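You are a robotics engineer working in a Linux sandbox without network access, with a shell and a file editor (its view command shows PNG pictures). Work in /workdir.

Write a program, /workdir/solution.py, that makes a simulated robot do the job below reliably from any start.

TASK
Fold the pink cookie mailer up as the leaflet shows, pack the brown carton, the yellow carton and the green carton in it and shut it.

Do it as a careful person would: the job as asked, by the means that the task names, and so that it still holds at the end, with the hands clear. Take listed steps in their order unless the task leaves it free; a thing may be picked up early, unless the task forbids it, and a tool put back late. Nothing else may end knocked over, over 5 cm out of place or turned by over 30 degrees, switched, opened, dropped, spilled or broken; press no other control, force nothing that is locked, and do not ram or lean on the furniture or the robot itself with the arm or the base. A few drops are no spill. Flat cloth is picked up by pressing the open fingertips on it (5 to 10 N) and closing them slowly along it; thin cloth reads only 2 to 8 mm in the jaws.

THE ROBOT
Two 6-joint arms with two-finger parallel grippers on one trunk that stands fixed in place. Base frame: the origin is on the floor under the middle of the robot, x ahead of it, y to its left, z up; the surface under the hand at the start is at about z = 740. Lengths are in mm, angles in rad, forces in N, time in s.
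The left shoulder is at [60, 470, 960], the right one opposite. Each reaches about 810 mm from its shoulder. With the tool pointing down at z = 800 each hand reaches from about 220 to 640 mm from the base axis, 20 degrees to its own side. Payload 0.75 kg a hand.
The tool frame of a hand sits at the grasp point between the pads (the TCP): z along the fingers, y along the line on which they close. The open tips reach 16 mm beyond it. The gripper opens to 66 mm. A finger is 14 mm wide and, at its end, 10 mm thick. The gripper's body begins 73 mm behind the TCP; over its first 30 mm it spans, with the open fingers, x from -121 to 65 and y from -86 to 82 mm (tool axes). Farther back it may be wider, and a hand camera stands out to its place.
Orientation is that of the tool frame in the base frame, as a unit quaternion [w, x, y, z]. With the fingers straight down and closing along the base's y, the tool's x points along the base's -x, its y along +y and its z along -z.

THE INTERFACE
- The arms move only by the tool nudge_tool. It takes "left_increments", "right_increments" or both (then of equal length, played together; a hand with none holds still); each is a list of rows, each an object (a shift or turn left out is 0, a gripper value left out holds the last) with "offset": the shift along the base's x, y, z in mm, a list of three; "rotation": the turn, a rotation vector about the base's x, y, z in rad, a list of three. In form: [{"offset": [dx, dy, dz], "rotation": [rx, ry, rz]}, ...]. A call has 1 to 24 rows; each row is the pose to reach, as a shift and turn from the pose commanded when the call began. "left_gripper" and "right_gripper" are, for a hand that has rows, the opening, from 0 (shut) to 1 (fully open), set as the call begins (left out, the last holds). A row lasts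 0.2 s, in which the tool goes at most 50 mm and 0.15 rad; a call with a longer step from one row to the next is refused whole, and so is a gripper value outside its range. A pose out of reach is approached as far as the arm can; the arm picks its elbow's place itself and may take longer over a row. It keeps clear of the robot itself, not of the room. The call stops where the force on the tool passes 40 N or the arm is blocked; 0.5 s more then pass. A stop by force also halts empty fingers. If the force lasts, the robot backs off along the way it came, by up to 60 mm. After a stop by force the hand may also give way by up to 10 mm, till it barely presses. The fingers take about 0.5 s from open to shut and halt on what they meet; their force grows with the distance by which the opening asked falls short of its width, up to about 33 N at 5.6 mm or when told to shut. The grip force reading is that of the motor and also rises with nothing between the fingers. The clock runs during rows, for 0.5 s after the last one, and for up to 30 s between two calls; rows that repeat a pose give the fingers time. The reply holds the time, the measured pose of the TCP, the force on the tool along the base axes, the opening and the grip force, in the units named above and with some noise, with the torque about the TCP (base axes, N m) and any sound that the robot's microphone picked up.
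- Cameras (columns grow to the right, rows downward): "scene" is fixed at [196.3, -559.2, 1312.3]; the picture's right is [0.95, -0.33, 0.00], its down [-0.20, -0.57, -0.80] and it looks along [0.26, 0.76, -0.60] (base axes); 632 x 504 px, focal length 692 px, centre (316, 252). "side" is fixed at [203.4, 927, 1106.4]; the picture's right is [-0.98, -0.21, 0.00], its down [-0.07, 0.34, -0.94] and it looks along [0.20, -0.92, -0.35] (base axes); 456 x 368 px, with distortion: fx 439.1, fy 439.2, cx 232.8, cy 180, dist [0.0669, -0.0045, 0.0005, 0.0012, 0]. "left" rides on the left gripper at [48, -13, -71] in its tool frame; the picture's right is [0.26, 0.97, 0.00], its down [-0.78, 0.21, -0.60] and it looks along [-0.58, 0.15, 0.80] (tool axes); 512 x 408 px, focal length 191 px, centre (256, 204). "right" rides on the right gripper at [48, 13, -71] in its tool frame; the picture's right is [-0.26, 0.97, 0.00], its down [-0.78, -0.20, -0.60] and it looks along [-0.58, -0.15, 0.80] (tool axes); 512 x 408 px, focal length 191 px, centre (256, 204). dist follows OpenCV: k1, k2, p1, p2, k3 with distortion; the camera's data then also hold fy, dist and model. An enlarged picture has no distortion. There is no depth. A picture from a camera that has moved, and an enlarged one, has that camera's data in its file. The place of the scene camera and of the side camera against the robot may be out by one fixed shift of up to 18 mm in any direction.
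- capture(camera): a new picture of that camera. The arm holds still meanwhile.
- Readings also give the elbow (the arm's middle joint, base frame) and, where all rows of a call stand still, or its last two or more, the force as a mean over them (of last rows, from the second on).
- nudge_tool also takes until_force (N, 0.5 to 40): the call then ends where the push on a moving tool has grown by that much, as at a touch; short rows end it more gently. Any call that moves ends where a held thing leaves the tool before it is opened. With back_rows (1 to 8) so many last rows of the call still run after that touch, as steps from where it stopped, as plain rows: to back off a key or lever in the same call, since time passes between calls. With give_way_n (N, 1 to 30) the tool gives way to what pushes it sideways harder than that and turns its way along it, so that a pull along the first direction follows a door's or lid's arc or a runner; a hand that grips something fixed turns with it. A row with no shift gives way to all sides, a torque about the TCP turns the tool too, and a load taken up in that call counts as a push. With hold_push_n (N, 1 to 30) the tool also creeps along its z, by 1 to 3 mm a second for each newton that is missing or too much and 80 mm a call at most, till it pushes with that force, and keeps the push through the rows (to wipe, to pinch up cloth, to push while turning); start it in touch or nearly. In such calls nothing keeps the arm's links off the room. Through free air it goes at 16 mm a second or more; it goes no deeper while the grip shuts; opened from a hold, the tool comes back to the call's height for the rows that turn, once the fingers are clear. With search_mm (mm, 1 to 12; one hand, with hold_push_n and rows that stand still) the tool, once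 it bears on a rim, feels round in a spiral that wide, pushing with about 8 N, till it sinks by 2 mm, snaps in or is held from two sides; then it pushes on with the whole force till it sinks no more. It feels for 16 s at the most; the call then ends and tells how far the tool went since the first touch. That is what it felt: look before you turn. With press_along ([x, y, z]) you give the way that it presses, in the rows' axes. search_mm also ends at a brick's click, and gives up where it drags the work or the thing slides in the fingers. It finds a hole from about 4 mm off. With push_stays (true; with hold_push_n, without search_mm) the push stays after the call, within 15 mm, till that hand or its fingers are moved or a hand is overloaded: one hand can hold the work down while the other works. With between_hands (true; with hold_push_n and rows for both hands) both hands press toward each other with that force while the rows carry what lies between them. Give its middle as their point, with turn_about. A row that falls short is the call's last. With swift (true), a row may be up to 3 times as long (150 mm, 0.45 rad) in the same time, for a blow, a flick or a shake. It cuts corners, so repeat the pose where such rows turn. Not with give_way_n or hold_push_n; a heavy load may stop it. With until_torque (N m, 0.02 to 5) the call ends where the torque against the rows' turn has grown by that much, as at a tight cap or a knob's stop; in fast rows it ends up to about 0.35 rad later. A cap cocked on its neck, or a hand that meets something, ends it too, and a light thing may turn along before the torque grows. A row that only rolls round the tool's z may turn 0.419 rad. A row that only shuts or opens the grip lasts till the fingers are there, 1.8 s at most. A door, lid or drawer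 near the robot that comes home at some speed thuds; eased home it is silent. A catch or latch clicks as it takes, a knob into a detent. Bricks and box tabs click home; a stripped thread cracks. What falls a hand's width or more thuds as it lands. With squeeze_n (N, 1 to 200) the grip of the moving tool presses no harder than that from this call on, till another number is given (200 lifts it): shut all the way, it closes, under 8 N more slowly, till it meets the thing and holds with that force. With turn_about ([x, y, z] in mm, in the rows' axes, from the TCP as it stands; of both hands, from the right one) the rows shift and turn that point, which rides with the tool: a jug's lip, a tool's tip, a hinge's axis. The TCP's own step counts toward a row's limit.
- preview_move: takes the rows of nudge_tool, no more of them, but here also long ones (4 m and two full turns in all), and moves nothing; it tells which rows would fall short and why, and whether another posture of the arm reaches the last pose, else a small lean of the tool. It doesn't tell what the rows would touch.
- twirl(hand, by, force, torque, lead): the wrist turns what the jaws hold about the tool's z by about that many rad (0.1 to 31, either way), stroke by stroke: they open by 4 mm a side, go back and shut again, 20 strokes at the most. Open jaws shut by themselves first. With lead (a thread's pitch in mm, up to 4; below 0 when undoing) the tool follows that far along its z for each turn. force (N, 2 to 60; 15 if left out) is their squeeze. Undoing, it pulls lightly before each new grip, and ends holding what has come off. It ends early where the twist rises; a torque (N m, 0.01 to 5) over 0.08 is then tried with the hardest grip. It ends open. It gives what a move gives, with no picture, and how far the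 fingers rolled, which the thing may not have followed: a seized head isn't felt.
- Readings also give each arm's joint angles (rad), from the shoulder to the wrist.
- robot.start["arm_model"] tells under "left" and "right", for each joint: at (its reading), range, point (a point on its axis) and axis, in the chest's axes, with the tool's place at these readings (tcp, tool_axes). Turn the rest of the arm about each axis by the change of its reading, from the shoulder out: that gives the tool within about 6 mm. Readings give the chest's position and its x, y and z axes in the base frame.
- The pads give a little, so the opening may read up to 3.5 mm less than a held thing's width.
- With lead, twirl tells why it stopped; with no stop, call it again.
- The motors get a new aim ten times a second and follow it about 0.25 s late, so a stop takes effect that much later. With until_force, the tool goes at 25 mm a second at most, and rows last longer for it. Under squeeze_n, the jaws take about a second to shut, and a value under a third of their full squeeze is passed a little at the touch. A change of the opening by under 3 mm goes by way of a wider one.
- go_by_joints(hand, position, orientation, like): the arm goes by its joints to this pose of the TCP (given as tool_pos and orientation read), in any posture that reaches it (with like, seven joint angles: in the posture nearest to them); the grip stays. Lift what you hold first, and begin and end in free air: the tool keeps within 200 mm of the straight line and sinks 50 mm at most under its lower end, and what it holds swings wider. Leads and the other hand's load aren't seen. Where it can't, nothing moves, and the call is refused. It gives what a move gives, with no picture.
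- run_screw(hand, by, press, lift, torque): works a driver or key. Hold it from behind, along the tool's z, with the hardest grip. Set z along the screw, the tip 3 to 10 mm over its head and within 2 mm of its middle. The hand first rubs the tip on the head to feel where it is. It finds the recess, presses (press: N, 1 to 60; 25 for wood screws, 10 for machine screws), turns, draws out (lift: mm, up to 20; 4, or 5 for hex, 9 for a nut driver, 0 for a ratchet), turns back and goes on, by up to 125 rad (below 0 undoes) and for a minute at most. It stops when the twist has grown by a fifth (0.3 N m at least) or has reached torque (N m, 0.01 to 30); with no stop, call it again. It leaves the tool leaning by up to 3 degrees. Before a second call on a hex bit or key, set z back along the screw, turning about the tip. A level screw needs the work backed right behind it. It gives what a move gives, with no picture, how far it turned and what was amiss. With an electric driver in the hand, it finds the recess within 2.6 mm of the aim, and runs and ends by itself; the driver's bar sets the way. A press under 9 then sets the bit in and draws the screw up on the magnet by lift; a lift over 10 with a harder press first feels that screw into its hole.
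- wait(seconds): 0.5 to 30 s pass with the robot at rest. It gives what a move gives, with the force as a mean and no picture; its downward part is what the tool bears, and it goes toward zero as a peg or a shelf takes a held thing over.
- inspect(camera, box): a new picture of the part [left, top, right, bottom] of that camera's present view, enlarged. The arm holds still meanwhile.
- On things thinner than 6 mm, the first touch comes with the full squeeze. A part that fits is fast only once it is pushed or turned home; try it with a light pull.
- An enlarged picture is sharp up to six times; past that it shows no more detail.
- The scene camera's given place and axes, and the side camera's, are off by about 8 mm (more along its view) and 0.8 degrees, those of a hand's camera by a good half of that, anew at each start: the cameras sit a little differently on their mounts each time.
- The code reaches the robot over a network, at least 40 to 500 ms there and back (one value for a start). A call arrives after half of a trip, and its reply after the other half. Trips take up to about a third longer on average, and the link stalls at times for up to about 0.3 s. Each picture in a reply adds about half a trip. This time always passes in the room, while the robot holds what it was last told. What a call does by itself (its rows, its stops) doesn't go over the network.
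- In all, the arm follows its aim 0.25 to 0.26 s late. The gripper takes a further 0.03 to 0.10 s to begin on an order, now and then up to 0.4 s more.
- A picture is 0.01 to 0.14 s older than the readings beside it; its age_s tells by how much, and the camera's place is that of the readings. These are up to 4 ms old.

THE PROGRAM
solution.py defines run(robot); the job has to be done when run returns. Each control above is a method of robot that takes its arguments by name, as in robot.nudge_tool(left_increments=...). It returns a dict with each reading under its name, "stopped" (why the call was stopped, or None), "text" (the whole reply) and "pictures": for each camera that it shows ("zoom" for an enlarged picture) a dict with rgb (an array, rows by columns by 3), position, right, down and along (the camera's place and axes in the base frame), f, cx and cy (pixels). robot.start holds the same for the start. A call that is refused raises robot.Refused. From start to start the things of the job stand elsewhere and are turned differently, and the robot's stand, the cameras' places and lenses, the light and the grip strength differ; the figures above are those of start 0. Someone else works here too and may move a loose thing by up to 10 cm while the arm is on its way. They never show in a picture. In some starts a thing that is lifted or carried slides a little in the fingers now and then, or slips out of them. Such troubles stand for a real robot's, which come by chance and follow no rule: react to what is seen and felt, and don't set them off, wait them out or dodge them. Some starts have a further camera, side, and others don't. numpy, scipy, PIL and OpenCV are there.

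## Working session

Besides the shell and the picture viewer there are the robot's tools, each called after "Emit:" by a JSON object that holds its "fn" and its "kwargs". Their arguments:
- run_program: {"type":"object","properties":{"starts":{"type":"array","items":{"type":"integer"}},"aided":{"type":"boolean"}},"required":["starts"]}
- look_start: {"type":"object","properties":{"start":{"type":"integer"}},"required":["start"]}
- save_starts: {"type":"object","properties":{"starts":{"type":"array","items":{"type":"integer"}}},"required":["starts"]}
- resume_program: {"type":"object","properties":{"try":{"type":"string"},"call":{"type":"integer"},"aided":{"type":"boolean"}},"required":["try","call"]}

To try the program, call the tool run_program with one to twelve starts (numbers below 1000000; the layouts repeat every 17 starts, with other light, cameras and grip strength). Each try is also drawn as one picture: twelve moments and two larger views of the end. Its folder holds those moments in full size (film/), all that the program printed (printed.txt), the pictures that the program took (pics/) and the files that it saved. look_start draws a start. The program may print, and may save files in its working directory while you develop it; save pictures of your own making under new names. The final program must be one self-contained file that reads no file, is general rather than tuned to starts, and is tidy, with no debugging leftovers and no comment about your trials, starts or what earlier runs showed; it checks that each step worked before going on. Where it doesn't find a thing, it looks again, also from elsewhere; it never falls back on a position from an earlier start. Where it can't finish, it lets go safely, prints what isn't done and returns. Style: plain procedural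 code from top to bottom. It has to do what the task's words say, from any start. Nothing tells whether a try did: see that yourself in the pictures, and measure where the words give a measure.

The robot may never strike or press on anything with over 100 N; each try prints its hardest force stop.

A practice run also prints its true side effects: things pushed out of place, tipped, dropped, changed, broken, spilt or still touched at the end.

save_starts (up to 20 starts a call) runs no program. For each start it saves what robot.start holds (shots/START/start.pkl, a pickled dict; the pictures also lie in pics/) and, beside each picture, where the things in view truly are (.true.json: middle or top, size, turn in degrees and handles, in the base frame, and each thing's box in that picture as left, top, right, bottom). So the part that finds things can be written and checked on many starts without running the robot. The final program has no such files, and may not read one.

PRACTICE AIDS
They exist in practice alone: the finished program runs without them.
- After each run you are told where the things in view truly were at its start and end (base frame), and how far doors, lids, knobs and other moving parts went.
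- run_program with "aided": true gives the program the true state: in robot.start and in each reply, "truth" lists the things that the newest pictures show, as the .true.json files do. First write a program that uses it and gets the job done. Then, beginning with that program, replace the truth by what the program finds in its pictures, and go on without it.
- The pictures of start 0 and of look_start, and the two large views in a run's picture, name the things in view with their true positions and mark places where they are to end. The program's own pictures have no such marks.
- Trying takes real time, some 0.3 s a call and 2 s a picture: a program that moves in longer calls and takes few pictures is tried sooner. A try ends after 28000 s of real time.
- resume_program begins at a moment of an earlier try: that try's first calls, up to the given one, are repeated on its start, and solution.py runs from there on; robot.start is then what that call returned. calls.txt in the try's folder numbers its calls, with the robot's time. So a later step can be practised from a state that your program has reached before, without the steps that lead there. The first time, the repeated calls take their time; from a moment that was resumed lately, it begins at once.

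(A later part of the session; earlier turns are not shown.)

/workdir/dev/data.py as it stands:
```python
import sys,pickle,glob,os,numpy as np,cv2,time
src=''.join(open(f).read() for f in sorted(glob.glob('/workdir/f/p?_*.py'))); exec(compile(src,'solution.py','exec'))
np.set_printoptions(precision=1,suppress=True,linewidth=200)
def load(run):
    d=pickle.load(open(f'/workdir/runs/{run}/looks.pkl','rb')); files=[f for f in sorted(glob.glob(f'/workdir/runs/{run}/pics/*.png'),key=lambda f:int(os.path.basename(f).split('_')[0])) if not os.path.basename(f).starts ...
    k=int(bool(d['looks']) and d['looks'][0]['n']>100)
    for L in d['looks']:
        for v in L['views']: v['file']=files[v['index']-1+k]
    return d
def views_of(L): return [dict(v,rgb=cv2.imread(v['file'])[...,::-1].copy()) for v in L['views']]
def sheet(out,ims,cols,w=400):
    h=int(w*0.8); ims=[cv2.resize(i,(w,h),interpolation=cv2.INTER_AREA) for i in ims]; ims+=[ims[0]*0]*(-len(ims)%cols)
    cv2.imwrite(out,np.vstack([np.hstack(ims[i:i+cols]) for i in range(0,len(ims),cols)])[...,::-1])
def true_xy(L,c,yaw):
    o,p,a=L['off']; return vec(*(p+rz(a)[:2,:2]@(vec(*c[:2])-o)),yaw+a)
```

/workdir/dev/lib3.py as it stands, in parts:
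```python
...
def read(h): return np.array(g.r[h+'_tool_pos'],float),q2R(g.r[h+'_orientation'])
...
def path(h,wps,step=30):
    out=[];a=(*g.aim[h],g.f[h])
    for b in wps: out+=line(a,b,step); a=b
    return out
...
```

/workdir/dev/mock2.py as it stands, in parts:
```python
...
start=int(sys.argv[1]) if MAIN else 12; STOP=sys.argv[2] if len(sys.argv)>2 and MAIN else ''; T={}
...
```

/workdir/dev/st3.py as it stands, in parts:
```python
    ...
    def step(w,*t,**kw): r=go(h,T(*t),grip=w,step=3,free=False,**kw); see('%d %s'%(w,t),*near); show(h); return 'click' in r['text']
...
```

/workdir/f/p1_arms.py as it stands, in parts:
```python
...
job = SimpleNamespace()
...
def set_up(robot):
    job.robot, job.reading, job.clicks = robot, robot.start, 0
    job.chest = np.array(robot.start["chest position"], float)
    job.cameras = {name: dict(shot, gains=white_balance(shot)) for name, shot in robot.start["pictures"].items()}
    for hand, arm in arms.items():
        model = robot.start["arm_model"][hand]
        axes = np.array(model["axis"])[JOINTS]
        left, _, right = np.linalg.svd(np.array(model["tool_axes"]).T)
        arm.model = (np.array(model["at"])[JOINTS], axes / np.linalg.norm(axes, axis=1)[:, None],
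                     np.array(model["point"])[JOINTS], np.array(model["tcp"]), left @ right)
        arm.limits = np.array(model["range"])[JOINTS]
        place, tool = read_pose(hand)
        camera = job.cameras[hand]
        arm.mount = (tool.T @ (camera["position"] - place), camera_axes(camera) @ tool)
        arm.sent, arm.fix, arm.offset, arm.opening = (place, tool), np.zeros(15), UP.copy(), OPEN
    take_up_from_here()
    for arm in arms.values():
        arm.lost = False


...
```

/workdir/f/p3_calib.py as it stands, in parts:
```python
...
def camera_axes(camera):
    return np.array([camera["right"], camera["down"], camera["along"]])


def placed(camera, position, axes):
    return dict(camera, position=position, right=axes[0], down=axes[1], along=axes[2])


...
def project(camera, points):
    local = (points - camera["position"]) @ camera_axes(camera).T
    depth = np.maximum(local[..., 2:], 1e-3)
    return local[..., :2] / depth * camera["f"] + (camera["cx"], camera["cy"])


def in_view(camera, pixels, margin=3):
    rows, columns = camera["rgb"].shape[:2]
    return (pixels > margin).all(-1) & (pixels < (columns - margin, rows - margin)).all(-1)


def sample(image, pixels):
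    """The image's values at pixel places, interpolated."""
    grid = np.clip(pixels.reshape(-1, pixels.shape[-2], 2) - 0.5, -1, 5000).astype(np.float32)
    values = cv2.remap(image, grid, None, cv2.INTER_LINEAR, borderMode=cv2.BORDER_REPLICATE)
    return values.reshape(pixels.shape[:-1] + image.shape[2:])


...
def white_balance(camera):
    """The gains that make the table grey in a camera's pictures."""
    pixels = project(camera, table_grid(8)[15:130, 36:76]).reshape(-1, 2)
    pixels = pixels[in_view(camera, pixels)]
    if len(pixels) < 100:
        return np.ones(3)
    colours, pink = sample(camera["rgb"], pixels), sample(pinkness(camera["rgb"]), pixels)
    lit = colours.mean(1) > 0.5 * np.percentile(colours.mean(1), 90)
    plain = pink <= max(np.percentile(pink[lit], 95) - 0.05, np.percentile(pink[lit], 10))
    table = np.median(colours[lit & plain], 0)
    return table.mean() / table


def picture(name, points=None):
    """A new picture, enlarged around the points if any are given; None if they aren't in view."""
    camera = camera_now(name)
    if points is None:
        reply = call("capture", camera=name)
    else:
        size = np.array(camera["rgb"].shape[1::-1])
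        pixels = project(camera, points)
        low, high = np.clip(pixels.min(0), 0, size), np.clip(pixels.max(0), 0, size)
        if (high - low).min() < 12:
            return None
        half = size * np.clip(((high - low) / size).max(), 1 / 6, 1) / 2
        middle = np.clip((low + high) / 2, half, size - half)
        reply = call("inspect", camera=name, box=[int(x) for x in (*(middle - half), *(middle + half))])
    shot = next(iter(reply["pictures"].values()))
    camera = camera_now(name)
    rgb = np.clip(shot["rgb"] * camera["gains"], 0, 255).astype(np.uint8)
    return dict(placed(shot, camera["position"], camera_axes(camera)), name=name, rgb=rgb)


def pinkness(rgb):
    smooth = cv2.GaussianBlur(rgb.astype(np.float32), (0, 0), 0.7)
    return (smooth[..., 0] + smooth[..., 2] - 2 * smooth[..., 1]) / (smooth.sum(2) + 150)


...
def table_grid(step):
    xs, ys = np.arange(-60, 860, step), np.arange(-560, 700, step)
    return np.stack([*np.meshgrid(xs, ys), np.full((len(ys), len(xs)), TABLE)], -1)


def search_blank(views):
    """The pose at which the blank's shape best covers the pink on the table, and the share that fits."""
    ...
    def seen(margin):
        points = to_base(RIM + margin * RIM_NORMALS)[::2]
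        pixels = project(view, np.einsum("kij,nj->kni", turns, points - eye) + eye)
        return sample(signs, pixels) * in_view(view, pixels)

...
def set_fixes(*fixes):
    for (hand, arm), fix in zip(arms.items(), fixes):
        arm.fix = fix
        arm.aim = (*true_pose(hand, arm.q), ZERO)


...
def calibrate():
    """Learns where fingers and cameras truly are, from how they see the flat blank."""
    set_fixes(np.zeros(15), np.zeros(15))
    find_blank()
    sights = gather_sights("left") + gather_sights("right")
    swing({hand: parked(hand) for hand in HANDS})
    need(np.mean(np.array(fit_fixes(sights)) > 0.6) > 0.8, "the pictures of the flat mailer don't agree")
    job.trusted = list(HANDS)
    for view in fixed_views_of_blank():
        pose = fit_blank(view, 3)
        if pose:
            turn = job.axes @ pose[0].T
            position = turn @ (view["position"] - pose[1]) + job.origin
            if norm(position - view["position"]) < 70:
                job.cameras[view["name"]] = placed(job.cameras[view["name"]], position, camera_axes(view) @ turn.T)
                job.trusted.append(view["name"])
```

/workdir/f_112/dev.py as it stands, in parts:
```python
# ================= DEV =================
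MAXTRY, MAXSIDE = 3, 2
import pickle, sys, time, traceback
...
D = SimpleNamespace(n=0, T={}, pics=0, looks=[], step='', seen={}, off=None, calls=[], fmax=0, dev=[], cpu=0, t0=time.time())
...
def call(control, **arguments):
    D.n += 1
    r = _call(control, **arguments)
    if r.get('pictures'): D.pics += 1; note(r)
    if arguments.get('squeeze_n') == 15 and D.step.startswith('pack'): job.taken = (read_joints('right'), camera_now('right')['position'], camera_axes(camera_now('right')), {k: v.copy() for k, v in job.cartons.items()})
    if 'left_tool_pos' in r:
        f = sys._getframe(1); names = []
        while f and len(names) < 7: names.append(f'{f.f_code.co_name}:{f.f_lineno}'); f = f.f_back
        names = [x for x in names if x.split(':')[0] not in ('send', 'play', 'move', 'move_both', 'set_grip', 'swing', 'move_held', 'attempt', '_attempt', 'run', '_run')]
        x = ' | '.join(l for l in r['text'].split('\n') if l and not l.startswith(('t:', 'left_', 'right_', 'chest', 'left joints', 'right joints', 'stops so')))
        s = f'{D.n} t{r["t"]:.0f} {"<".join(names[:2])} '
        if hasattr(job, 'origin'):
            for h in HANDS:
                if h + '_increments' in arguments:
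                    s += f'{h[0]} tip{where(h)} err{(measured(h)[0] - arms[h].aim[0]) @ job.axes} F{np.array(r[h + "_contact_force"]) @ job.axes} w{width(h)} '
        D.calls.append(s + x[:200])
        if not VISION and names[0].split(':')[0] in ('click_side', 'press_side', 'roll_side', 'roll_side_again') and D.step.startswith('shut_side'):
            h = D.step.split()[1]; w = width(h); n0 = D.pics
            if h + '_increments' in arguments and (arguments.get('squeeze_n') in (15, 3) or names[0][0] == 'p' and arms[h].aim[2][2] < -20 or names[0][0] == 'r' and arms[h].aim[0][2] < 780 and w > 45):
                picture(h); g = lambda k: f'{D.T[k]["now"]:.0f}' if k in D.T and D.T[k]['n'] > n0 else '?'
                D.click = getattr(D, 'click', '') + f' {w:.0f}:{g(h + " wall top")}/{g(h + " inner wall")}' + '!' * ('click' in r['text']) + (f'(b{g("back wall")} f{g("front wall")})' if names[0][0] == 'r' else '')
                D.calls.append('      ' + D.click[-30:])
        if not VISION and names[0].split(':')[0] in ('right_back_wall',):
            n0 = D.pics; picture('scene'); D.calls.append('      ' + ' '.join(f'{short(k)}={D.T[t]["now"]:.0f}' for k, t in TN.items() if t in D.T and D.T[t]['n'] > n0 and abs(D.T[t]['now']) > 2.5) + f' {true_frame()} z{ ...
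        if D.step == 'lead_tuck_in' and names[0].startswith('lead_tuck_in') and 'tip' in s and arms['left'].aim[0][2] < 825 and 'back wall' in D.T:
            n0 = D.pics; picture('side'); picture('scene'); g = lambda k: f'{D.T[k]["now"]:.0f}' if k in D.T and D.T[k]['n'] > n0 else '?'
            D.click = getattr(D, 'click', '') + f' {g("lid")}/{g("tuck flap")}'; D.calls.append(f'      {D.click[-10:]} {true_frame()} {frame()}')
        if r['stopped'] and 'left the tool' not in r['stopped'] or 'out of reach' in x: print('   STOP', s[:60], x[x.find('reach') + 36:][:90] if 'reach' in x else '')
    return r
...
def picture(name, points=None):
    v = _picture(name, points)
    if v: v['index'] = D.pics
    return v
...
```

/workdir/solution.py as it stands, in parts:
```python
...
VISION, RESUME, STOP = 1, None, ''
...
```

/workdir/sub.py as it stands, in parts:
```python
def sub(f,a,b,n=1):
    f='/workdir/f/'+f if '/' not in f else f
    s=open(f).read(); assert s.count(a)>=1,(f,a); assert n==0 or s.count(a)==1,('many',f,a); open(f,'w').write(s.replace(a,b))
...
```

```bash
cd /workdir; python3 - <<'E'
from sub import *
sub('dev.py',"""        if not VISION and names[0].split(':')[0] in ('right_back_wall',):""","""        if names[0].startswith('click_side') and arguments.get('squeeze_n') == 15 and D.step == 'shut_side left' and 'back wall' in D.T:
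            n0 = D.pics; picture('side' if 'side' in job.cameras else 'scene'); g = lambda k: f'{D.T[k]["now"]:.0f}' if k in D.T and D.T[k]['n'] > n0 else '?'
            D.click = getattr(D, 'click', '') + f' b{g("back wall")}f{g("front wall")}o{g("left outer wall")}'; D.calls.append('      ' + D.click[-14:])
        if 'click' in x and D.step.startswith('shut_side'): D.click = getattr(D, 'click', '') + f' click@{names[0]}'
        if not VISION and names[0].split(':')[0] in ('right_back_wall',):""")
sub('dev.py',"n0 = D.pics; picture('side'); picture('scene'); g =","n0 = D.pics; picture('side' if 'side' in job.cameras else 'scene'); g =")
sub('dev.py',"MAXTRY, MAXSIDE = 3, 2","MAXTRY, MAXSIDE = 4, 3")
E
./mk.sh 1; cat > dev/ev_wb.py <<'E'
exec(open('/workdir/dev/data.py').read())
for s in sorted(map(int,os.listdir('/workdir/shots'))):
    st=pickle.load(open(f'/workdir/shots/{s}/start.pkl','rb')); o=''
    for n,c in st['pictures'].items():
        g=white_balance(c); rgb=np.clip(c['rgb']*g,0,255).astype(np.uint8)
        grid=table_grid(8)[15:130,36:76]; p=project(c,grid).reshape(-1,2); p=p[in_view(c,p)]; k=sample(pinkness(rgb),p); lit=sample(rgb,p).mean(1)>80
        k=k[lit]; o+=f' {n[0:2]} {g[0]:.2f} {g[2]:.2f} {np.median(k[k<0.045]):+.3f} {np.median(k[k>0.055]):.3f}'
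    if s in (7,16,32,103,0,5,108,3) or abs(np.array([float(x) for x in o.split()[3::5]])).max()>0.008: print(s,o)
    if s in (32,103):
        c=st['pictures']['scene']; c=dict(c,rgb=np.clip(c['rgb']*white_balance(c),0,255).astype(np.uint8)); print(search_blank([c]))
E
python3 dev/ev_wb.py; FROM=pack timeout 200 python3 dev/mock2.py 8 2>&1 | tail -22 | cut -c1-200
```

```text
0  sc 1.03 0.98 +0.002 0.097 ri 1.01 1.00 +0.002 0.097 le 0.97 1.03 -0.004 0.092 si 1.02 0.99 +0.001 0.096
3  sc 1.00 1.00 -0.000 0.091 ri 0.97 1.03 -0.003 0.074 le 0.95 1.05 -0.000 0.091 si 0.98 1.02 -0.003 0.090
5  sc 0.94 1.09 +0.001 0.096 ri 0.94 1.08 +0.001 0.095 le 0.85 1.24 +0.005 0.093 si 0.93 1.10 -0.009 0.084
7  sc 0.95 1.08 +0.002 0.096 ri 0.96 1.06 +0.002 0.096 le 0.77 1.39 +0.025 0.112 si 0.97 1.05 +0.005 0.098
13  sc 0.98 1.04 +0.012 0.103 ri 1.00 1.00 -0.003 0.089 le 1.02 1.00 +0.002 0.094 si 1.00 1.01 +0.002 0.094
16  sc 0.99 1.01 -0.000 0.094 ri 0.99 0.99 -0.001 0.092 le 1.03 0.97 +0.001 0.096 si 1.00 0.98 -0.001 0.091
32  sc 0.80 1.25 -0.000 0.071 ri 0.98 1.01 -0.004 0.092 le 1.00 1.01 +0.000 0.095 si 0.95 1.04 -0.001 0.094
((np.float64(285.0), np.float64(130.0), 12), np.float64(0.8964376967513278))
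103  sc 0.83 1.21 +0.002 0.096 ri 0.98 1.02 -0.001 0.089 le 0.97 1.03 -0.007 0.089 si 0.95 1.05 -0.001 0.092
((np.float64(335.0), np.float64(140.0), 16), np.float64(0.9412344877189969))
108  sc 0.97 1.02 -0.004 0.086 ri 0.98 1.02 -0.002 0.087 le 0.97 1.01 -0.011 0.075 si 0.99 1.00 -0.008 0.081
112  sc 0.94 1.08 -0.002 0.092 ri 0.94 1.08 -0.001 0.091 le 0.91 1.12 -0.000 0.093 si 0.91 1.11 -0.009 0.084
   fr fold_wing:2046<fold_flaps:2069 l:finger-Lwing 2@8/9
      fold_wing:2048<fold_flaps:2069 l:rail-Lwing 1@2/3
837 fold_flaps ('right',) 
   fr fold_wing:2046<fold_flaps:2069 r:finger-Rwing 2@8/9
      fold_wing:2048<fold_flaps:2069 r:rail-Rwing 1@2/3
880 lower_lid () 
   fr lower_lid:2103 l:finger-front -4@0/1 l:tip-front 0@0/1
      lower_lid:2105 r:body-tuck -18@18/19 r:rail-tuck -13@18/19 r:rail-lid -12@18/19 r:cam-Rwing -9@18/19
      lower_lid:2106 r:rail-tuck -13@2/18 r:body-tuck -12@0/18 r:cam-Rwing -7@0/18 r:rail-lid -6@0/18
905 lead_tuck_in () 
   fr lead_tuck_in:2142 r:finger-lid -4@3/4 r:finger-back -4@3/4 r:tip-back -2@3/4 r:rail-lid -1@3/4
      lead_tuck_in:2149 r:rail-lid -1@0/5 r:rail-Rwing 0@0/5
      lead_tuck_in:2149 r:rail-lid -1@0/5 r:rail-Rwing 0@0/5
      lead_tuck_in:2149 r:rail-lid -1@0/2 r:rail-Rwing 0@0/2
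      lead_tuck_in:2149 r:rail-lid -1@0/2 r:rail-Rwing 0@0/2
      lead_tuck_in:2149 r:rail-lid -1@0/2 r:rail-Rwing 0@0/2 l:rail-tuck 0@0/2
      lead_tuck_in:2149 r:rail-lid -1@0/3 r:rail-Rwing 0@0/3
946 press_lid () 
      press_lid:2184 l:rail-lid -6@10/11 l:rail-tuck -1@10/11 l:rail-Lwing -1@10/11
      press_lid:2185 l:rail-lid -7@1/2 l:rail-tuck -2@1/2 l:rail-Lwing -2@1/2
The mailer is folded, packed and shut.
mock time 968 s, calls 437, pics 11
```

```bash
cd /workdir; python3 - <<'E'
from sub import *
sub('p1_arms.py','''    job.cameras = {name: dict(shot, gains=white_balance(shot)) for name, shot in robot.start["pictures"].items()}''','''    job.cameras, job.gains = dict(robot.start["pictures"]), {}''')
sub('p3_calib.py','table_grid(8)[15:130, 36:76]','table_grid(8)[25:115, 36:76]')
sub('p3_calib.py','''    rgb = np.clip(shot["rgb"] * camera["gains"], 0, 255).astype(np.uint8)
    return dict(placed(shot, camera["position"], camera_axes(camera)), name=name, rgb=rgb)''','''    view = placed(shot, camera["position"], camera_axes(camera))
    if name not in job.gains:
        job.gains[name] = white_balance(view)
    return dict(view, name=name, rgb=np.clip(view["rgb"] * job.gains[name], 0, 255).astype(np.uint8))''')
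sub('p3_calib.py','''    set_fixes(np.zeros(15), np.zeros(15))
''','''    set_fixes(np.zeros(15), np.zeros(15))
    job.gains = {}
''')
E
./mk.sh 1; cat > dev/ev_wb.py <<'E'
exec(open('/workdir/dev/data.py').read())
import json
for r in sorted(glob.glob('/workdir/runs/11[12]_*')):
    o=''; seen=set()
    for f in sorted(glob.glob(r+'/pics/*.png'),key=lambda f:int(os.path.basename(f).split('_')[0]))[:40]:
        b=os.path.basename(f); n=b[:-4].split('_')[1]
        if b.startswith('000') or n in seen or n=='zoom': continue
        seen.add(n); j=json.load(open(f[:-4]+'.json')); c={k:np.array(j[k]) for k in('position','right','down','along','f','cx','cy')}; c['rgb']=cv2.imread(f)[...,::-1].copy()
        g=white_balance(c); rgb=np.clip(c['rgb']*g,0,255).astype(np.uint8)
        p=project(c,table_grid(8)[25:115,36:76]).reshape(-1,2); p=p[in_view(c,p)]; k=sample(pinkness(rgb),p)[sample(rgb,p).mean(1)>80]
        o+=f' {n[0:2]} {len(p)} {g[0]:.2f} {g[2]:.2f} {np.median(k[k<0.045]):+.3f} {np.median(k[k>0.055]):.3f}'
    print(r[-2:],o)
E
python3 dev/ev_wb.py
```

```text
17  sc 2986 1.01 0.99 +0.001 0.096 le 3586 1.01 0.99 -0.000 0.097 ri 1542 1.05 0.96 -0.001 0.093
18  sc 3600 0.98 1.04 -0.001 0.088 le 2672 0.94 1.08 +0.001 0.091 ri 2003 0.95 1.06 -0.003 0.086
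19  sc 3600 0.99 1.01 -0.003 0.092 le 3434 1.02 0.99 +0.002 0.097 ri 1934 0.99 1.01 -0.001 0.093
20  sc 3600 1.00 1.00 -0.002 0.089 le 3454 1.00 1.01 +0.002 0.095 ri 1441 1.01 0.99 -0.000 0.095
23  sc 3600 1.02 0.98 -0.002 0.093 le 3377 0.98 1.02 -0.002 0.091 ri 2109 0.97 1.04 +0.000 0.096
24  sc 3360 0.98 1.04 -0.000 0.092 le 3497 0.97 1.04 +0.001 0.095 ri 2283 0.97 1.04 -0.002 0.091
27  sc 3600 0.97 1.03 -0.000 0.088 le 3045 0.99 1.01 +0.001 0.091 ri 2645 1.01 0.99 +0.001 0.088
28  sc 3600 0.94 1.08 -0.000 0.092 le 3204 0.95 1.07 -0.001 0.089 ri 1901 0.95 1.06 -0.002 0.087
21  sc 3600 0.98 1.01 -0.001 0.092 le 3261 1.03 0.98 +0.002 0.098 ri 2038 1.02 0.97 -0.002 0.091
22  sc 3600 1.05 0.97 +0.003 0.097 le 2662 1.04 0.97 -0.001 0.093 ri 1848 0.96 1.04 -0.004 0.089
25  sc 3600 1.01 0.98 +0.000 0.097 le 3072 0.98 1.03 +0.001 0.094 ri 1949 0.98 1.01 +0.000 0.095
26  sc 3583 1.00 0.98 -0.002 0.094 le 3209 1.00 0.99 -0.000 0.086 ri 2727 1.02 0.98 -0.000 0.095
30  sc 3599 0.98 1.02 -0.003 0.092 le 2903 1.00 1.00 -0.004 0.090 ri 1755 1.00 1.00 -0.003 0.090
31  sc 3600 1.01 1.01 -0.000 0.094 le 3161 0.97 1.05 -0.001 0.092 ri 2191 0.93 1.08 -0.000 0.091
32  sc 3600 0.80 1.25 -0.001 0.069 le 2513 0.99 1.01 -0.002 0.091
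33  sc 3600 1.04 0.98 -0.001 0.095 le 3329 0.98 1.03 -0.002 0.091 ri 1096 1.00 1.01 -0.002 0.093
```

Emit:
{"fn": "run_program", "kwargs": {"starts": [22,32,29,103,36,41,44,45], "aided": true}}

```text
start 22: the program ran to its end; ended at 952 s after 541 calls; force stops 1, the hardest at 40 N; side effects: none; picture: runs/114_start22/film.png
truly, at the start (base frame, mm): pink cookie mailer middle [363.0, 147.0, 741.0], turned -102.0 degrees; brown carton middle [431.0, -146.0, 754.0], turned -90.0 degrees; pink cookie mailer inside top [367.0, 147.0, 743.0], turned -102.0 degrees; yellow carton middle [532.0, -99.0, 754.0], turned -154.0 degrees; green carton middle [478.0, -259.0, 754.0], turned -8.0 degrees; pink cookie mailer front wall middle [285.0, 165.0, 741.0], turned to 0.0 degrees (shut 90.0, open 0.0); pink cookie mailer right front ear middle [262.0, 55.0, 741.0], turned to -0.0 degrees (shut 90.0, open 0.0); pink cookie mailer right outer wall middle [337.0, 28.0, 741.0], turned to -0.0 degrees (shut 90.0, open 0.0); pink cookie mailer back wall middle [442.0, 130.0, 741.0], turned to -0.0 degrees (shut 90.0, open 0.0); pink cookie mailer right inner wall middle [323.0, -35.0, 741.0], turned to -0.0 degrees (shut 90.0, open 0.0); pink cookie mailer left front ear middle [310.0, 274.0, 741.0], turned to -0.0 degrees (shut 90.0, open 0.0); pink cookie mailer right wall top middle [330.0, -4.0, 741.0], turned to -0.0 degrees (shut 90.0, open 0.0); pink cookie mailer left outer wall middle [389.0, 267.0, 741.0], turned to -0.0 degrees (shut 90.0, open 0.0); pink cookie mailer right back ear middle [416.0, 21.0, 741.0], turned to 0.0 degrees (shut 90.0, open 0.0); pink cookie mailer left back ear middle [464.0, 240.0, 741.0], turned to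 0.0 degrees (shut 90.0, open 0.0); pink cookie mailer left wall top middle [396.0, 299.0, 741.0], turned to -0.0 degrees (shut 90.0, open 0.0)
truly, at the end (base frame, mm): pink cookie mailer middle [351.0, 24.0, 741.0], turned -89.0 degrees; brown carton middle [377.0, -253.0, 754.0], turned -90.0 degrees; pink cookie mailer inside top [355.0, 24.0, 743.0], turned -89.0 degrees; yellow carton middle [559.0, -253.0, 754.0], turned -90.0 degrees; green carton middle [478.0, -259.0, 754.0], turned -8.0 degrees; pink cookie mailer left lid wing middle [417.0, 129.0, 848.0], turned to 0.7 degrees (shut 90.0, open 0.0); pink cookie mailer right lid wing middle [422.0, -77.0, 848.0], turned to -0.2 degrees (shut 90.0, open 0.0); pink cookie mailer tuck flap middle [430.0, 26.0, 923.0], turned to 0.3 degrees (shut 90.0, open 0.0); pink cookie mailer left inner wall middle [349.0, 133.0, 802.0], turned to 72.3 degrees (shut 90.0, open 0.0); pink cookie mailer left wall top middle [348.0, 158.0, 787.0], turned to 36.7 degrees (shut 90.0, open 0.0); pink cookie mailer lid middle [419.0, 26.0, 848.0], turned to 1.4 degrees (shut 90.0, open 0.0); pink cookie mailer left front ear middle [318.0, 116.0, 771.0], turned to 84.9 degrees (shut 90.0, open 0.0); pink cookie mailer right front ear middle [321.0, -66.0, 771.0], turned to 91.0 degrees (shut 90.0, open 0.0); pink cookie mailer left outer wall middle [349.0, 138.0, 762.0], turned to 45.8 degrees (shut 90.0, open 0.0); pink cookie mailer left back ear middle [383.0, 119.0, 772.0], turned to 80.7 degrees (shut 90.0, open 0.0); pink cookie mailer right back ear middle [387.0, -67.0, 772.0], turned to 85.0 degrees (shut 90.0, open 0.0)
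truly, parts that move: pink cookie mailer front wall turns from 90 (shut) to 0 (open) degrees: 0 at the start, -15.6 to 145.4 on the way, 85.2 at the end; pink cookie mailer right front ear turns from 90 (shut) to 0 (open) degrees: -0 at the start, -19.9 to 157.7 on the way, 91 at the end; pink cookie mailer right outer wall turns from 90 (shut) to 0 (open) degrees: -0 at the start, -2 to 1.1 on the way, 0.5 at the end; pink cookie mailer back wall turns from 90 (shut) to 0 (open) degrees: -0 at the start, -0 to 90.2 on the way, 80.3 at the end; pink cookie mailer right inner wall turns from 90 (shut) to 0 (open) degrees: -0 at the start, -0 to 0.3 on the way, 0 at the end; pink cookie mailer left front ear turns from 90 (shut) to 0 (open) degrees: -0 at the start, -27 to 147.7 on the way, 84.9 at the end; pink cookie mailer right wall top turns from 90 (shut) to 0 (open) degrees: -0 at the start, -0.3 to -0 on the way, -0.1 at the end; pink cookie mailer left outer wall turns from 90 (shut) to 0 (open) degrees: -0 at the start, -0.9 to 90.5 on the way, 45.8 at the end
cal 49 101.8 [368.6 148.9 -12.2] ['scene', 'side'] off [5.6 1.9] -0.2
94 t187  [369 149 -12] > slide_blank
113 t220  [329 135  22] > rfb
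   STOP 129 t251 scoop_front:1525<raise_front_and_back:1559 l tip[ 1 
raise_front_and_back: stopped in row 15 (left hand): the force on the tool passed its limit at 40 N (the readings are from after the stop); the commanded pose is now the measured one
143 t270 front=9 [341 140  22] > slide_blank
162 t300 lfe=4 [321 134  25] > rfb
223 t417 front=38 back=70 lfe=-1 [396  24   7] > crease_front
241 t461 front=87 lfe=-6 rfe=-7 [414  28  16] > fold_ears left
270 t524 back=73 lfe=86 lbe=82 ri=3 [377  21   0] > fold_ears right
300 t588 rfe=92 rbe=86 [377  17   0] > shut_side left
    b79f86o90 b79f86o90 b81f85o90
379 t707 back=80 lo=51 lt=42 li=64 [366  23   0] > shut_side left
   391 track True li 62/72
   460 track True lt 83/36 li 117/72
    b84f86o90 b89f?o90 b88f?o90
460 t830 lo=45 lt=83 li=117 [360  25   1] > shut_side left
   541 track True li 91/72
    b84f85o90 b84f85o90 b85f85o90
541 t951 lo=49 lt=28 li=91 [357  28   1] > shut_side left
END 541 t951 real 03:07+1811 pics 140 cpu 28 | front=85 back=81 lfe=86 lbe=81 lo=49 lt=28 li=91 rfe=92 rbe=86 rt=3 [356.7  27.5   1.4]

start 32: the program ran to its end; ended at 642 s after 370 calls; force stops 3, the hardest at 40 N; side effects: none; picture: runs/114_start32/film.png
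truly, at the start (base frame, mm): pink cookie mailer middle [301.0, 122.0, 741.0], turned -79.0 degrees; brown carton middle [436.0, -82.0, 754.0], turned 89.0 degrees; pink cookie mailer inside top [305.0, 123.0, 743.0], turned -79.0 degrees; yellow carton middle [402.0, -206.0, 754.0], turned 61.0 degrees; green carton middle [568.0, -25.0, 754.0], turned -26.0 degrees; pink cookie mailer left back ear middle [358.0, 247.0, 741.0], turned to 0.0 degrees (shut 90.0, open 0.0); pink cookie mailer back wall middle [380.0, 137.0, 741.0], turned to -0.0 degrees (shut 90.0, open 0.0); pink cookie mailer right inner wall middle [335.0, -61.0, 741.0], turned to -0.0 degrees (shut 90.0, open 0.0); pink cookie mailer left lid wing middle [439.0, 253.0, 741.0], turned to 0.0 degrees (shut 90.0, open 0.0); pink cookie mailer lid middle [457.0, 152.0, 741.0], turned to -0.0 degrees (shut 90.0, open 0.0); pink cookie mailer right wall top middle [329.0, -30.0, 741.0], turned to -0.0 degrees (shut 90.0, open 0.0); pink cookie mailer left outer wall middle [278.0, 243.0, 741.0], turned to -0.0 degrees (shut 90.0, open 0.0); pink cookie mailer right outer wall middle [323.0, 2.0, 741.0], turned to -0.0 degrees (shut 90.0, open 0.0); pink cookie mailer left wall top middle [272.0, 275.0, 741.0], turned to -0.0 degrees (shut 90.0, open 0.0); pink cookie mailer right front ear middle [244.0, -3.0, 741.0], turned to -0.0 degrees (shut 90.0, open 0.0); pink cookie mailer left inner wall middle [266.0, 305.0, 741.0], turned to -0.0 degrees (shut 90.0, open 0.0)
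truly, at the end (base frame, mm): pink cookie mailer middle [315.0, 133.0, 742.0], turned -64.0 degrees; brown carton middle [466.0, -254.0, 754.0], turned 90.0 degrees; pink cookie mailer inside top [319.0, 134.0, 743.0], turned -64.0 degrees; yellow carton middle [375.0, -254.0, 754.0], turned 89.0 degrees; green carton middle [282.0, -252.0, 754.0], turned 89.0 degrees; pink cookie mailer right inner wall middle [396.0, -35.0, 741.0], turned to 0.0 degrees (shut 90.0, open 0.0); pink cookie mailer right front ear middle [304.0, 3.0, 765.0], turned to 0.0 degrees (shut 90.0, open 0.0); pink cookie mailer left back ear middle [337.0, 268.0, 742.0], turned to 0.6 degrees (shut 90.0, open 0.0); pink cookie mailer right wall top middle [383.0, -7.0, 742.0], turned to -0.0 degrees (shut 90.0, open 0.0); pink cookie mailer left inner wall middle [234.0, 300.0, 742.0], turned to -0.1 degrees (shut 90.0, open 0.0); pink cookie mailer left wall top middle [247.0, 272.0, 742.0], turned to 0.3 degrees (shut 90.0, open 0.0); pink cookie mailer left lid wing middle [414.0, 295.0, 742.0], turned to 0.1 degrees (shut 90.0, open 0.0); pink cookie mailer left outer wall middle [262.0, 243.0, 742.0], turned to 0.0 degrees (shut 90.0, open 0.0); pink cookie mailer right outer wall middle [368.0, 22.0, 742.0], turned to -0.0 degrees (shut 90.0, open 0.0); pink cookie mailer left front ear middle [206.0, 205.0, 765.0], turned to 0.0 degrees (shut 90.0, open 0.0); pink cookie mailer right back ear middle [435.0, 66.0, 742.0], turned to 0.5 degrees (shut 90.0, open 0.0)
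truly, parts that move: pink cookie mailer left back ear turns from 90 (shut) to 0 (open) degrees: 0 at the start, 0 to 0.6 on the way, 0.6 at the end; pink cookie mailer back wall turns from 90 (shut) to 0 (open) degrees: -0 at the start, -0 to 1.3 on the way, 0 at the end; pink cookie mailer right inner wall turns from 90 (shut) to 0 (open) degrees: -0 at the start, -0 to 0.3 on the way, 0 at the end; pink cookie mailer left lid wing turns from 90 (shut) to 0 (open) degrees: 0 at the start, 0 to 0.1 on the way, 0.1 at the end; pink cookie mailer lid turns from 90 (shut) to 0 (open) degrees: -0 at the start, -0.1 to -0 on the way, 0 at the end; pink cookie mailer right wall top turns from 90 (shut) to 0 (open) degrees: -0 at the start, -0.2 to -0 on the way, -0 at the end; pink cookie mailer left outer wall turns from 90 (shut) to 0 (open) degrees: -0 at the start, -0 to 0.8 on the way, 0 at the end; pink cookie mailer right outer wall turns from 90 (shut) to 0 (open) degrees: -0 at the start, -0.1 to 0.5 on the way, -0 at the end
cal 46 89.2 [306.9 124.6  11.4] ['scene', 'side'] off [5.9 2.6] 0.4
116 t223  [307 125  11] > slide_blank
135 t254  [318 133  23] > rfb
203 t383 front=7 [323 133  26] > rfb
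   STOP 228 t427 raise_front_and_back:1569 r tip[-34.1 -59.   30.6]  
raise_front_and_back: stopped in row 3 (left hand): the force on the tool passed its limit at 40 N (the readings are from after the stop); the commanded pose is now the measured one
   242 track False
247 t449 front=55 [361 153  32] > slide_blank
266 t484 rt=4 [323 135  26] > rfb
   STOP 280 t508 raise_front_and_back:1569 r tip[-31.2 -57.5  34.9]  
raise_front_and_back: stopped in row 2 (left hand): the force on the tool passed its limit at 40 N (the readings are from after the stop); the commanded pose is now the measured one
   294 track False
299 t530 front=58 [362 158  30] > slide_blank
318 t563  [325 134  27] > rfb
   STOP 332 t587 raise_front_and_back:1569 r tip[-33.9 -58.6  31.3]  
raise_front_and_back: stopped in row 3 (left hand): the force on the tool passed its limit at 40 N (the readings are from after the stop); the commanded pose is now the measured one
   346 track False
351 t609  [360 153  30] > slide_blank
370 t642  [321 135  27] > rfb
END 370 t642 real 03:07+1126 pics 137 cpu 13 | front=58 rt=3 ri=-3 [321.  135.1  26.6]

start 29: the program ran to its end; ended at 1247 s after 645 calls; force stops 0; side effects: none; picture: runs/114_start29/film.png
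truly, at the start (base frame, mm): pink cookie mailer middle [359.0, 110.0, 741.0], turned -81.0 degrees; brown carton middle [499.0, -126.0, 754.0], turned -180.0 degrees; pink cookie mailer inside top [363.0, 111.0, 743.0], turned -81.0 degrees; yellow carton middle [381.0, -163.0, 754.0], turned 39.0 degrees; green carton middle [273.0, -218.0, 754.0], turned 24.0 degrees; pink cookie mailer back wall middle [438.0, 122.0, 741.0], turned to -0.0 degrees (shut 90.0, open 0.0); pink cookie mailer left back ear middle [420.0, 233.0, 741.0], turned to 0.0 degrees (shut 90.0, open 0.0); pink cookie mailer left outer wall middle [340.0, 232.0, 741.0], turned to -0.0 degrees (shut 90.0, open 0.0); pink cookie mailer front wall middle [279.0, 99.0, 741.0], turned to 0.0 degrees (shut 90.0, open 0.0); pink cookie mailer lid middle [516.0, 134.0, 741.0], turned to -0.0 degrees (shut 90.0, open 0.0); pink cookie mailer right back ear middle [454.0, 11.0, 741.0], turned to 0.0 degrees (shut 90.0, open 0.0); pink cookie mailer right outer wall middle [377.0, -11.0, 741.0], turned to -0.0 degrees (shut 90.0, open 0.0); pink cookie mailer left wall top middle [336.0, 264.0, 741.0], turned to -0.0 degrees (shut 90.0, open 0.0); pink cookie mailer left front ear middle [264.0, 210.0, 741.0], turned to -0.0 degrees (shut 90.0, open 0.0); pink cookie mailer left lid wing middle [501.0, 236.0, 741.0], turned to 0.0 degrees (shut 90.0, open 0.0); pink cookie mailer right front ear middle [297.0, -12.0, 741.0], turned to -0.0 degrees (shut 90.0, open 0.0)
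truly, at the end (base frame, mm): pink cookie mailer middle [392.0, 3.0, 741.0], turned -103.0 degrees; brown carton middle [406.0, 41.0, 757.0], turned -99.0 degrees; yellow carton middle [396.0, -1.0, 757.0], turned -101.0 degrees; yellow flower disc middle [288.0, -436.0, 760.0], turned -90.0 degrees; orange star disc middle [368.0, -436.0, 760.0], turned -90.0 degrees; wooden disc rest middle [368.0, -436.0, 749.0], turned -90.0 degrees; blue clover disc middle [448.0, -436.0, 760.0], turned -90.0 degrees; pink cookie mailer right wall top middle [372.0, -85.0, 799.0], turned to 91.0 degrees (shut 90.0, open 0.0); clear press barrel middle [498.0, -516.0, 787.0], turned -90.0 degrees; press foot ring middle [328.0, -561.0, 752.0], turned -90.0 degrees; pink cookie mailer left wall top middle [412.0, 91.0, 800.0], turned to 88.1 degrees (shut 90.0, open 0.0); pink cookie mailer right outer wall middle [371.0, -88.0, 771.0], turned to 89.5 degrees (shut 90.0, open 0.0); red press knob middle [543.0, -436.0, 754.0], turned -90.0 degrees; pink cookie mailer left front ear middle [382.0, 98.0, 771.0], turned to 89.4 degrees (shut 90.0, open 0.0); pink cookie mailer right back ear middle [399.0, -91.0, 769.0], turned to 89.5 degrees (shut 90.0, open 0.0); pink cookie mailer right front ear middle [342.0, -78.0, 771.0], turned to 89.4 degrees (shut 90.0, open 0.0)
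truly, parts that move: pink cookie mailer back wall turns from 90 (shut) to 0 (open) degrees: -0 at the start, -0 to 91.3 on the way, 91.3 at the end; pink cookie mailer left back ear turns from 90 (shut) to 0 (open) degrees: 0 at the start, 0 to 143.2 on the way, 89.5 at the end; pink cookie mailer left outer wall turns from 90 (shut) to 0 (open) degrees: -0 at the start, -0.4 to 90.5 on the way, 89.5 at the end; pink cookie mailer front wall turns from 90 (shut) to 0 (open) degrees: 0 at the start, -16.4 to 141.6 on the way, 86.2 at the end; pink cookie mailer lid turns from 90 (shut) to 0 (open) degrees: -0 at the start, -7.8 to 91.4 on the way, 91.3 at the end; pink cookie mailer right back ear turns from 90 (shut) to 0 (open) degrees: 0 at the start, -4.2 to 146 on the way, 89.5 at the end; pink cookie mailer right outer wall turns from 90 (shut) to 0 (open) degrees: -0 at the start, -2 to 90.5 on the way, 89.5 at the end; pink cookie mailer left wall top turns from 90 (shut) to 0 (open) degrees: -0 at the start, -0 to 94.5 on the way, 88.1 at the end
cal 46 99.2 [365.6 103.7   7.7] ['scene', 'side'] off [ 6.6 -6.3] -1.3
112 t233  [366 104   8] > slide_blank
131 t268  [325 132  23] > rfb
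204 t422 front=38 back=71 [390  25   5] > crease_front
222 t468 front=84 lfe=-18 [409  29  15] > fold_ears left
251 t536 back=74 lfe=90 lbe=83 rw=3 [375  19   1] > fold_ears right
281 t604 rfe=96 rbe=85 rw=-2 [379  20   0] > shut_side left
    b87f?o90 click@click_side:1781
334 t692 back=88 lbe=90 lo=91 lt=92 li=83 rw=1 [374  21   0] > shut_side right
    click@click_side:1781
383 t777 front=90 li=87 rfe=90 rbe=91 ro=90 rt=94 ri=83 [381  16  -1] > pack brown
   408 held [ 5.2 43.5 31. ] tilt 1 tip [ 3.5 43.4 31.1] w38.9 slide -1
424 t845 lt=88 li=92 rt=90 ri=87 [380  16  -1] > pack yellow
   448 held [ 2.1  0.9 33. ] tilt 1 tip [-0.3  1.7 35. ] w38.7 slide -1
464 t910  [380  17  -1] > pack green
   488 held [  2.1 -42.6  35. ] tilt 1 tip [  1.2 -41.7  35.3] w39.1 slide -2
498 t961 li=87 [380  16  -1] > fold_flaps left
541 t1050 back=84 tuck=58 lw=96 li=91 rw=-3 [373  19   0] > fold_flaps right
571 t1108 rw=78 [386   0  -7] > fold_flaps right
597 t1158 rw=99 [387   1  -7] > lower_lid
611 t1187 back=91 lid=25 [386  -4 -14] > lead_tuck_in
    68/113 64/106 64/106 88/91 89/90 91/88 91/88
The mailer is folded, packed and shut.
END 645 t1247 real 03:07+2080 pics 204 cpu 25 | front=87 back=92 lid=90 tuck=84 lfe=91 lbe=91 lw=98 lo=91 lt=91 li=90 rfe=90 rbe=90 rw=99 ro=90 rt=90 ri=90 [397.6  -4.  -13.8]

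start 103: the program ran to its end; ended at 367 s after 159 calls; force stops 0; side effects: none; picture: runs/114_start103/film.png
truly, at the start (base frame, mm): pink cookie mailer middle [309.0, 154.0, 741.0], turned -75.0 degrees; brown carton middle [279.0, -114.0, 754.0], turned -33.0 degrees; pink cookie mailer inside top [312.0, 155.0, 743.0], turned -75.0 degrees; yellow carton middle [332.0, -209.0, 754.0], turned 101.0 degrees; green carton middle [393.0, -110.0, 754.0], turned -100.0 degrees; pink cookie mailer back wall middle [387.0, 174.0, 741.0], turned to -0.0 degrees (shut 90.0, open 0.0); pink cookie mailer front wall middle [231.0, 133.0, 741.0], turned to 0.0 degrees (shut 90.0, open 0.0); pink cookie mailer right outer wall middle [340.0, 35.0, 741.0], turned to -0.0 degrees (shut 90.0, open 0.0); pink cookie mailer right back ear middle [414.0, 65.0, 741.0], turned to 0.0 degrees (shut 90.0, open 0.0); pink cookie mailer left outer wall middle [277.0, 272.0, 741.0], turned to -0.0 degrees (shut 90.0, open 0.0); pink cookie mailer left back ear middle [357.0, 282.0, 741.0], turned to 0.0 degrees (shut 90.0, open 0.0); pink cookie mailer right front ear middle [261.0, 25.0, 741.0], turned to -0.0 degrees (shut 90.0, open 0.0); pink cookie mailer lid middle [463.0, 194.0, 741.0], turned to -0.0 degrees (shut 90.0, open 0.0); pink cookie mailer right wall top middle [348.0, 4.0, 741.0], turned to -0.0 degrees (shut 90.0, open 0.0); pink cookie mailer left front ear middle [204.0, 242.0, 741.0], turned to -0.0 degrees (shut 90.0, open 0.0); pink cookie mailer left wall top middle [269.0, 303.0, 741.0], turned to -0.0 degrees (shut 90.0, open 0.0)
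truly, at the end (base frame, mm): pink cookie mailer middle [309.0, 154.0, 741.0], turned -75.0 degrees; brown carton middle [279.0, -114.0, 754.0], turned -33.0 degrees; pink cookie mailer inside top [312.0, 155.0, 743.0], turned -75.0 degrees; yellow carton middle [332.0, -209.0, 754.0], turned 101.0 degrees; green carton middle [393.0, -110.0, 754.0], turned -100.0 degrees; pink cookie mailer right inner wall middle [356.0, -27.0, 741.0], turned to -0.0 degrees (shut 90.0, open 0.0); pink cookie mailer right wall top middle [348.0, 4.0, 741.0], turned to -0.0 degrees (shut 90.0, open 0.0); pink cookie mailer right outer wall middle [340.0, 35.0, 741.0], turned to -0.0 degrees (shut 90.0, open 0.0); pink cookie mailer right front ear middle [261.0, 25.0, 741.0], turned to -0.0 degrees (shut 90.0, open 0.0); pink cookie mailer left inner wall middle [261.0, 334.0, 741.0], turned to -0.0 degrees (shut 90.0, open 0.0); pink cookie mailer left wall top middle [269.0, 303.0, 741.0], turned to -0.0 degrees (shut 90.0, open 0.0); pink cookie mailer left back ear middle [357.0, 282.0, 741.0], turned to 0.0 degrees (shut 90.0, open 0.0); pink cookie mailer left outer wall middle [277.0, 272.0, 741.0], turned to -0.0 degrees (shut 90.0, open 0.0); pink cookie mailer right back ear middle [414.0, 65.0, 741.0], turned to 0.0 degrees (shut 90.0, open 0.0); pink cookie mailer left lid wing middle [437.0, 294.0, 741.0], turned to 0.0 degrees (shut 90.0, open 0.0); pink cookie mailer left front ear middle [204.0, 242.0, 741.0], turned to -0.0 degrees (shut 90.0, open 0.0)
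truly, parts that move: pink cookie mailer back wall turns from 90 (shut) to 0 (open) degrees: -0 at the start, -0 to -0 on the way, -0 at the end; pink cookie mailer front wall turns from 90 (shut) to 0 (open) degrees: 0 at the start, 0 to 0 on the way, 0 at the end; pink cookie mailer right outer wall turns from 90 (shut) to 0 (open) degrees: -0 at the start, -0 to -0 on the way, -0 at the end; pink cookie mailer right back ear turns from 90 (shut) to 0 (open) degrees: 0 at the start, 0 to 0 on the way, 0 at the end; pink cookie mailer left outer wall turns from 90 (shut) to 0 (open) degrees: -0 at the start, -0 to -0 on the way, -0 at the end; pink cookie mailer left back ear turns from 90 (shut) to 0 (open) degrees: 0 at the start, 0 to 0 on the way, 0 at the end; pink cookie mailer right front ear turns from 90 (shut) to 0 (open) degrees: -0 at the start, -0 to -0 on the way, -0 at the end; pink cookie mailer lid turns from 90 (shut) to 0 (open) degrees: -0 at the start, -0 to -0 on the way, -0 at the end
   STOP 46 t110 calibrate:909<calibrate:2395 l tip[ 39.7 196.1 251.2 can: row 12 (row 12: joint 5 at its end (1 is at the shoulder); short by 11.0 mm and 0.052
calibrate: right hand out of reach, approached as far as the arm can: row 12
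   STOP 98 t230 calibrate:909<calibrate:2395 l tip[ 40.  197.4 250.2 can: row 12 (row 12: the arm is stretched; short by 18.0 mm and 0.105 rad)
calibrate: right hand out of reach, approached as far as the arm can: row 12
   STOP 105 t240 find_blank:861<calibrate:907 l tip[ 41.8 195.7 247. can: row 12 (row 12: joint 2, 5 at its end (1 is at the shoulder); short by 11.0 mm and 0.
calibrate: right hand out of reach, approached as far as the arm can: row 12
   STOP 155 t361 calibrate:909<calibrate:2395 l tip[ 39.7 197.3 249. can: row 5 (row 5: the arm is stretched; short by 37.0 mm and 0.07 rad)
calibrate: right hand out of reach, approached as far as the arm can: row 5
END 159 t366 real 03:07+598 pics 63 cpu 0 |  [335. 140.  16.]

start 36: the program ran to its end; ended at 1181 s after 642 calls; force stops 0; side effects: none; picture: runs/114_start36/film.png
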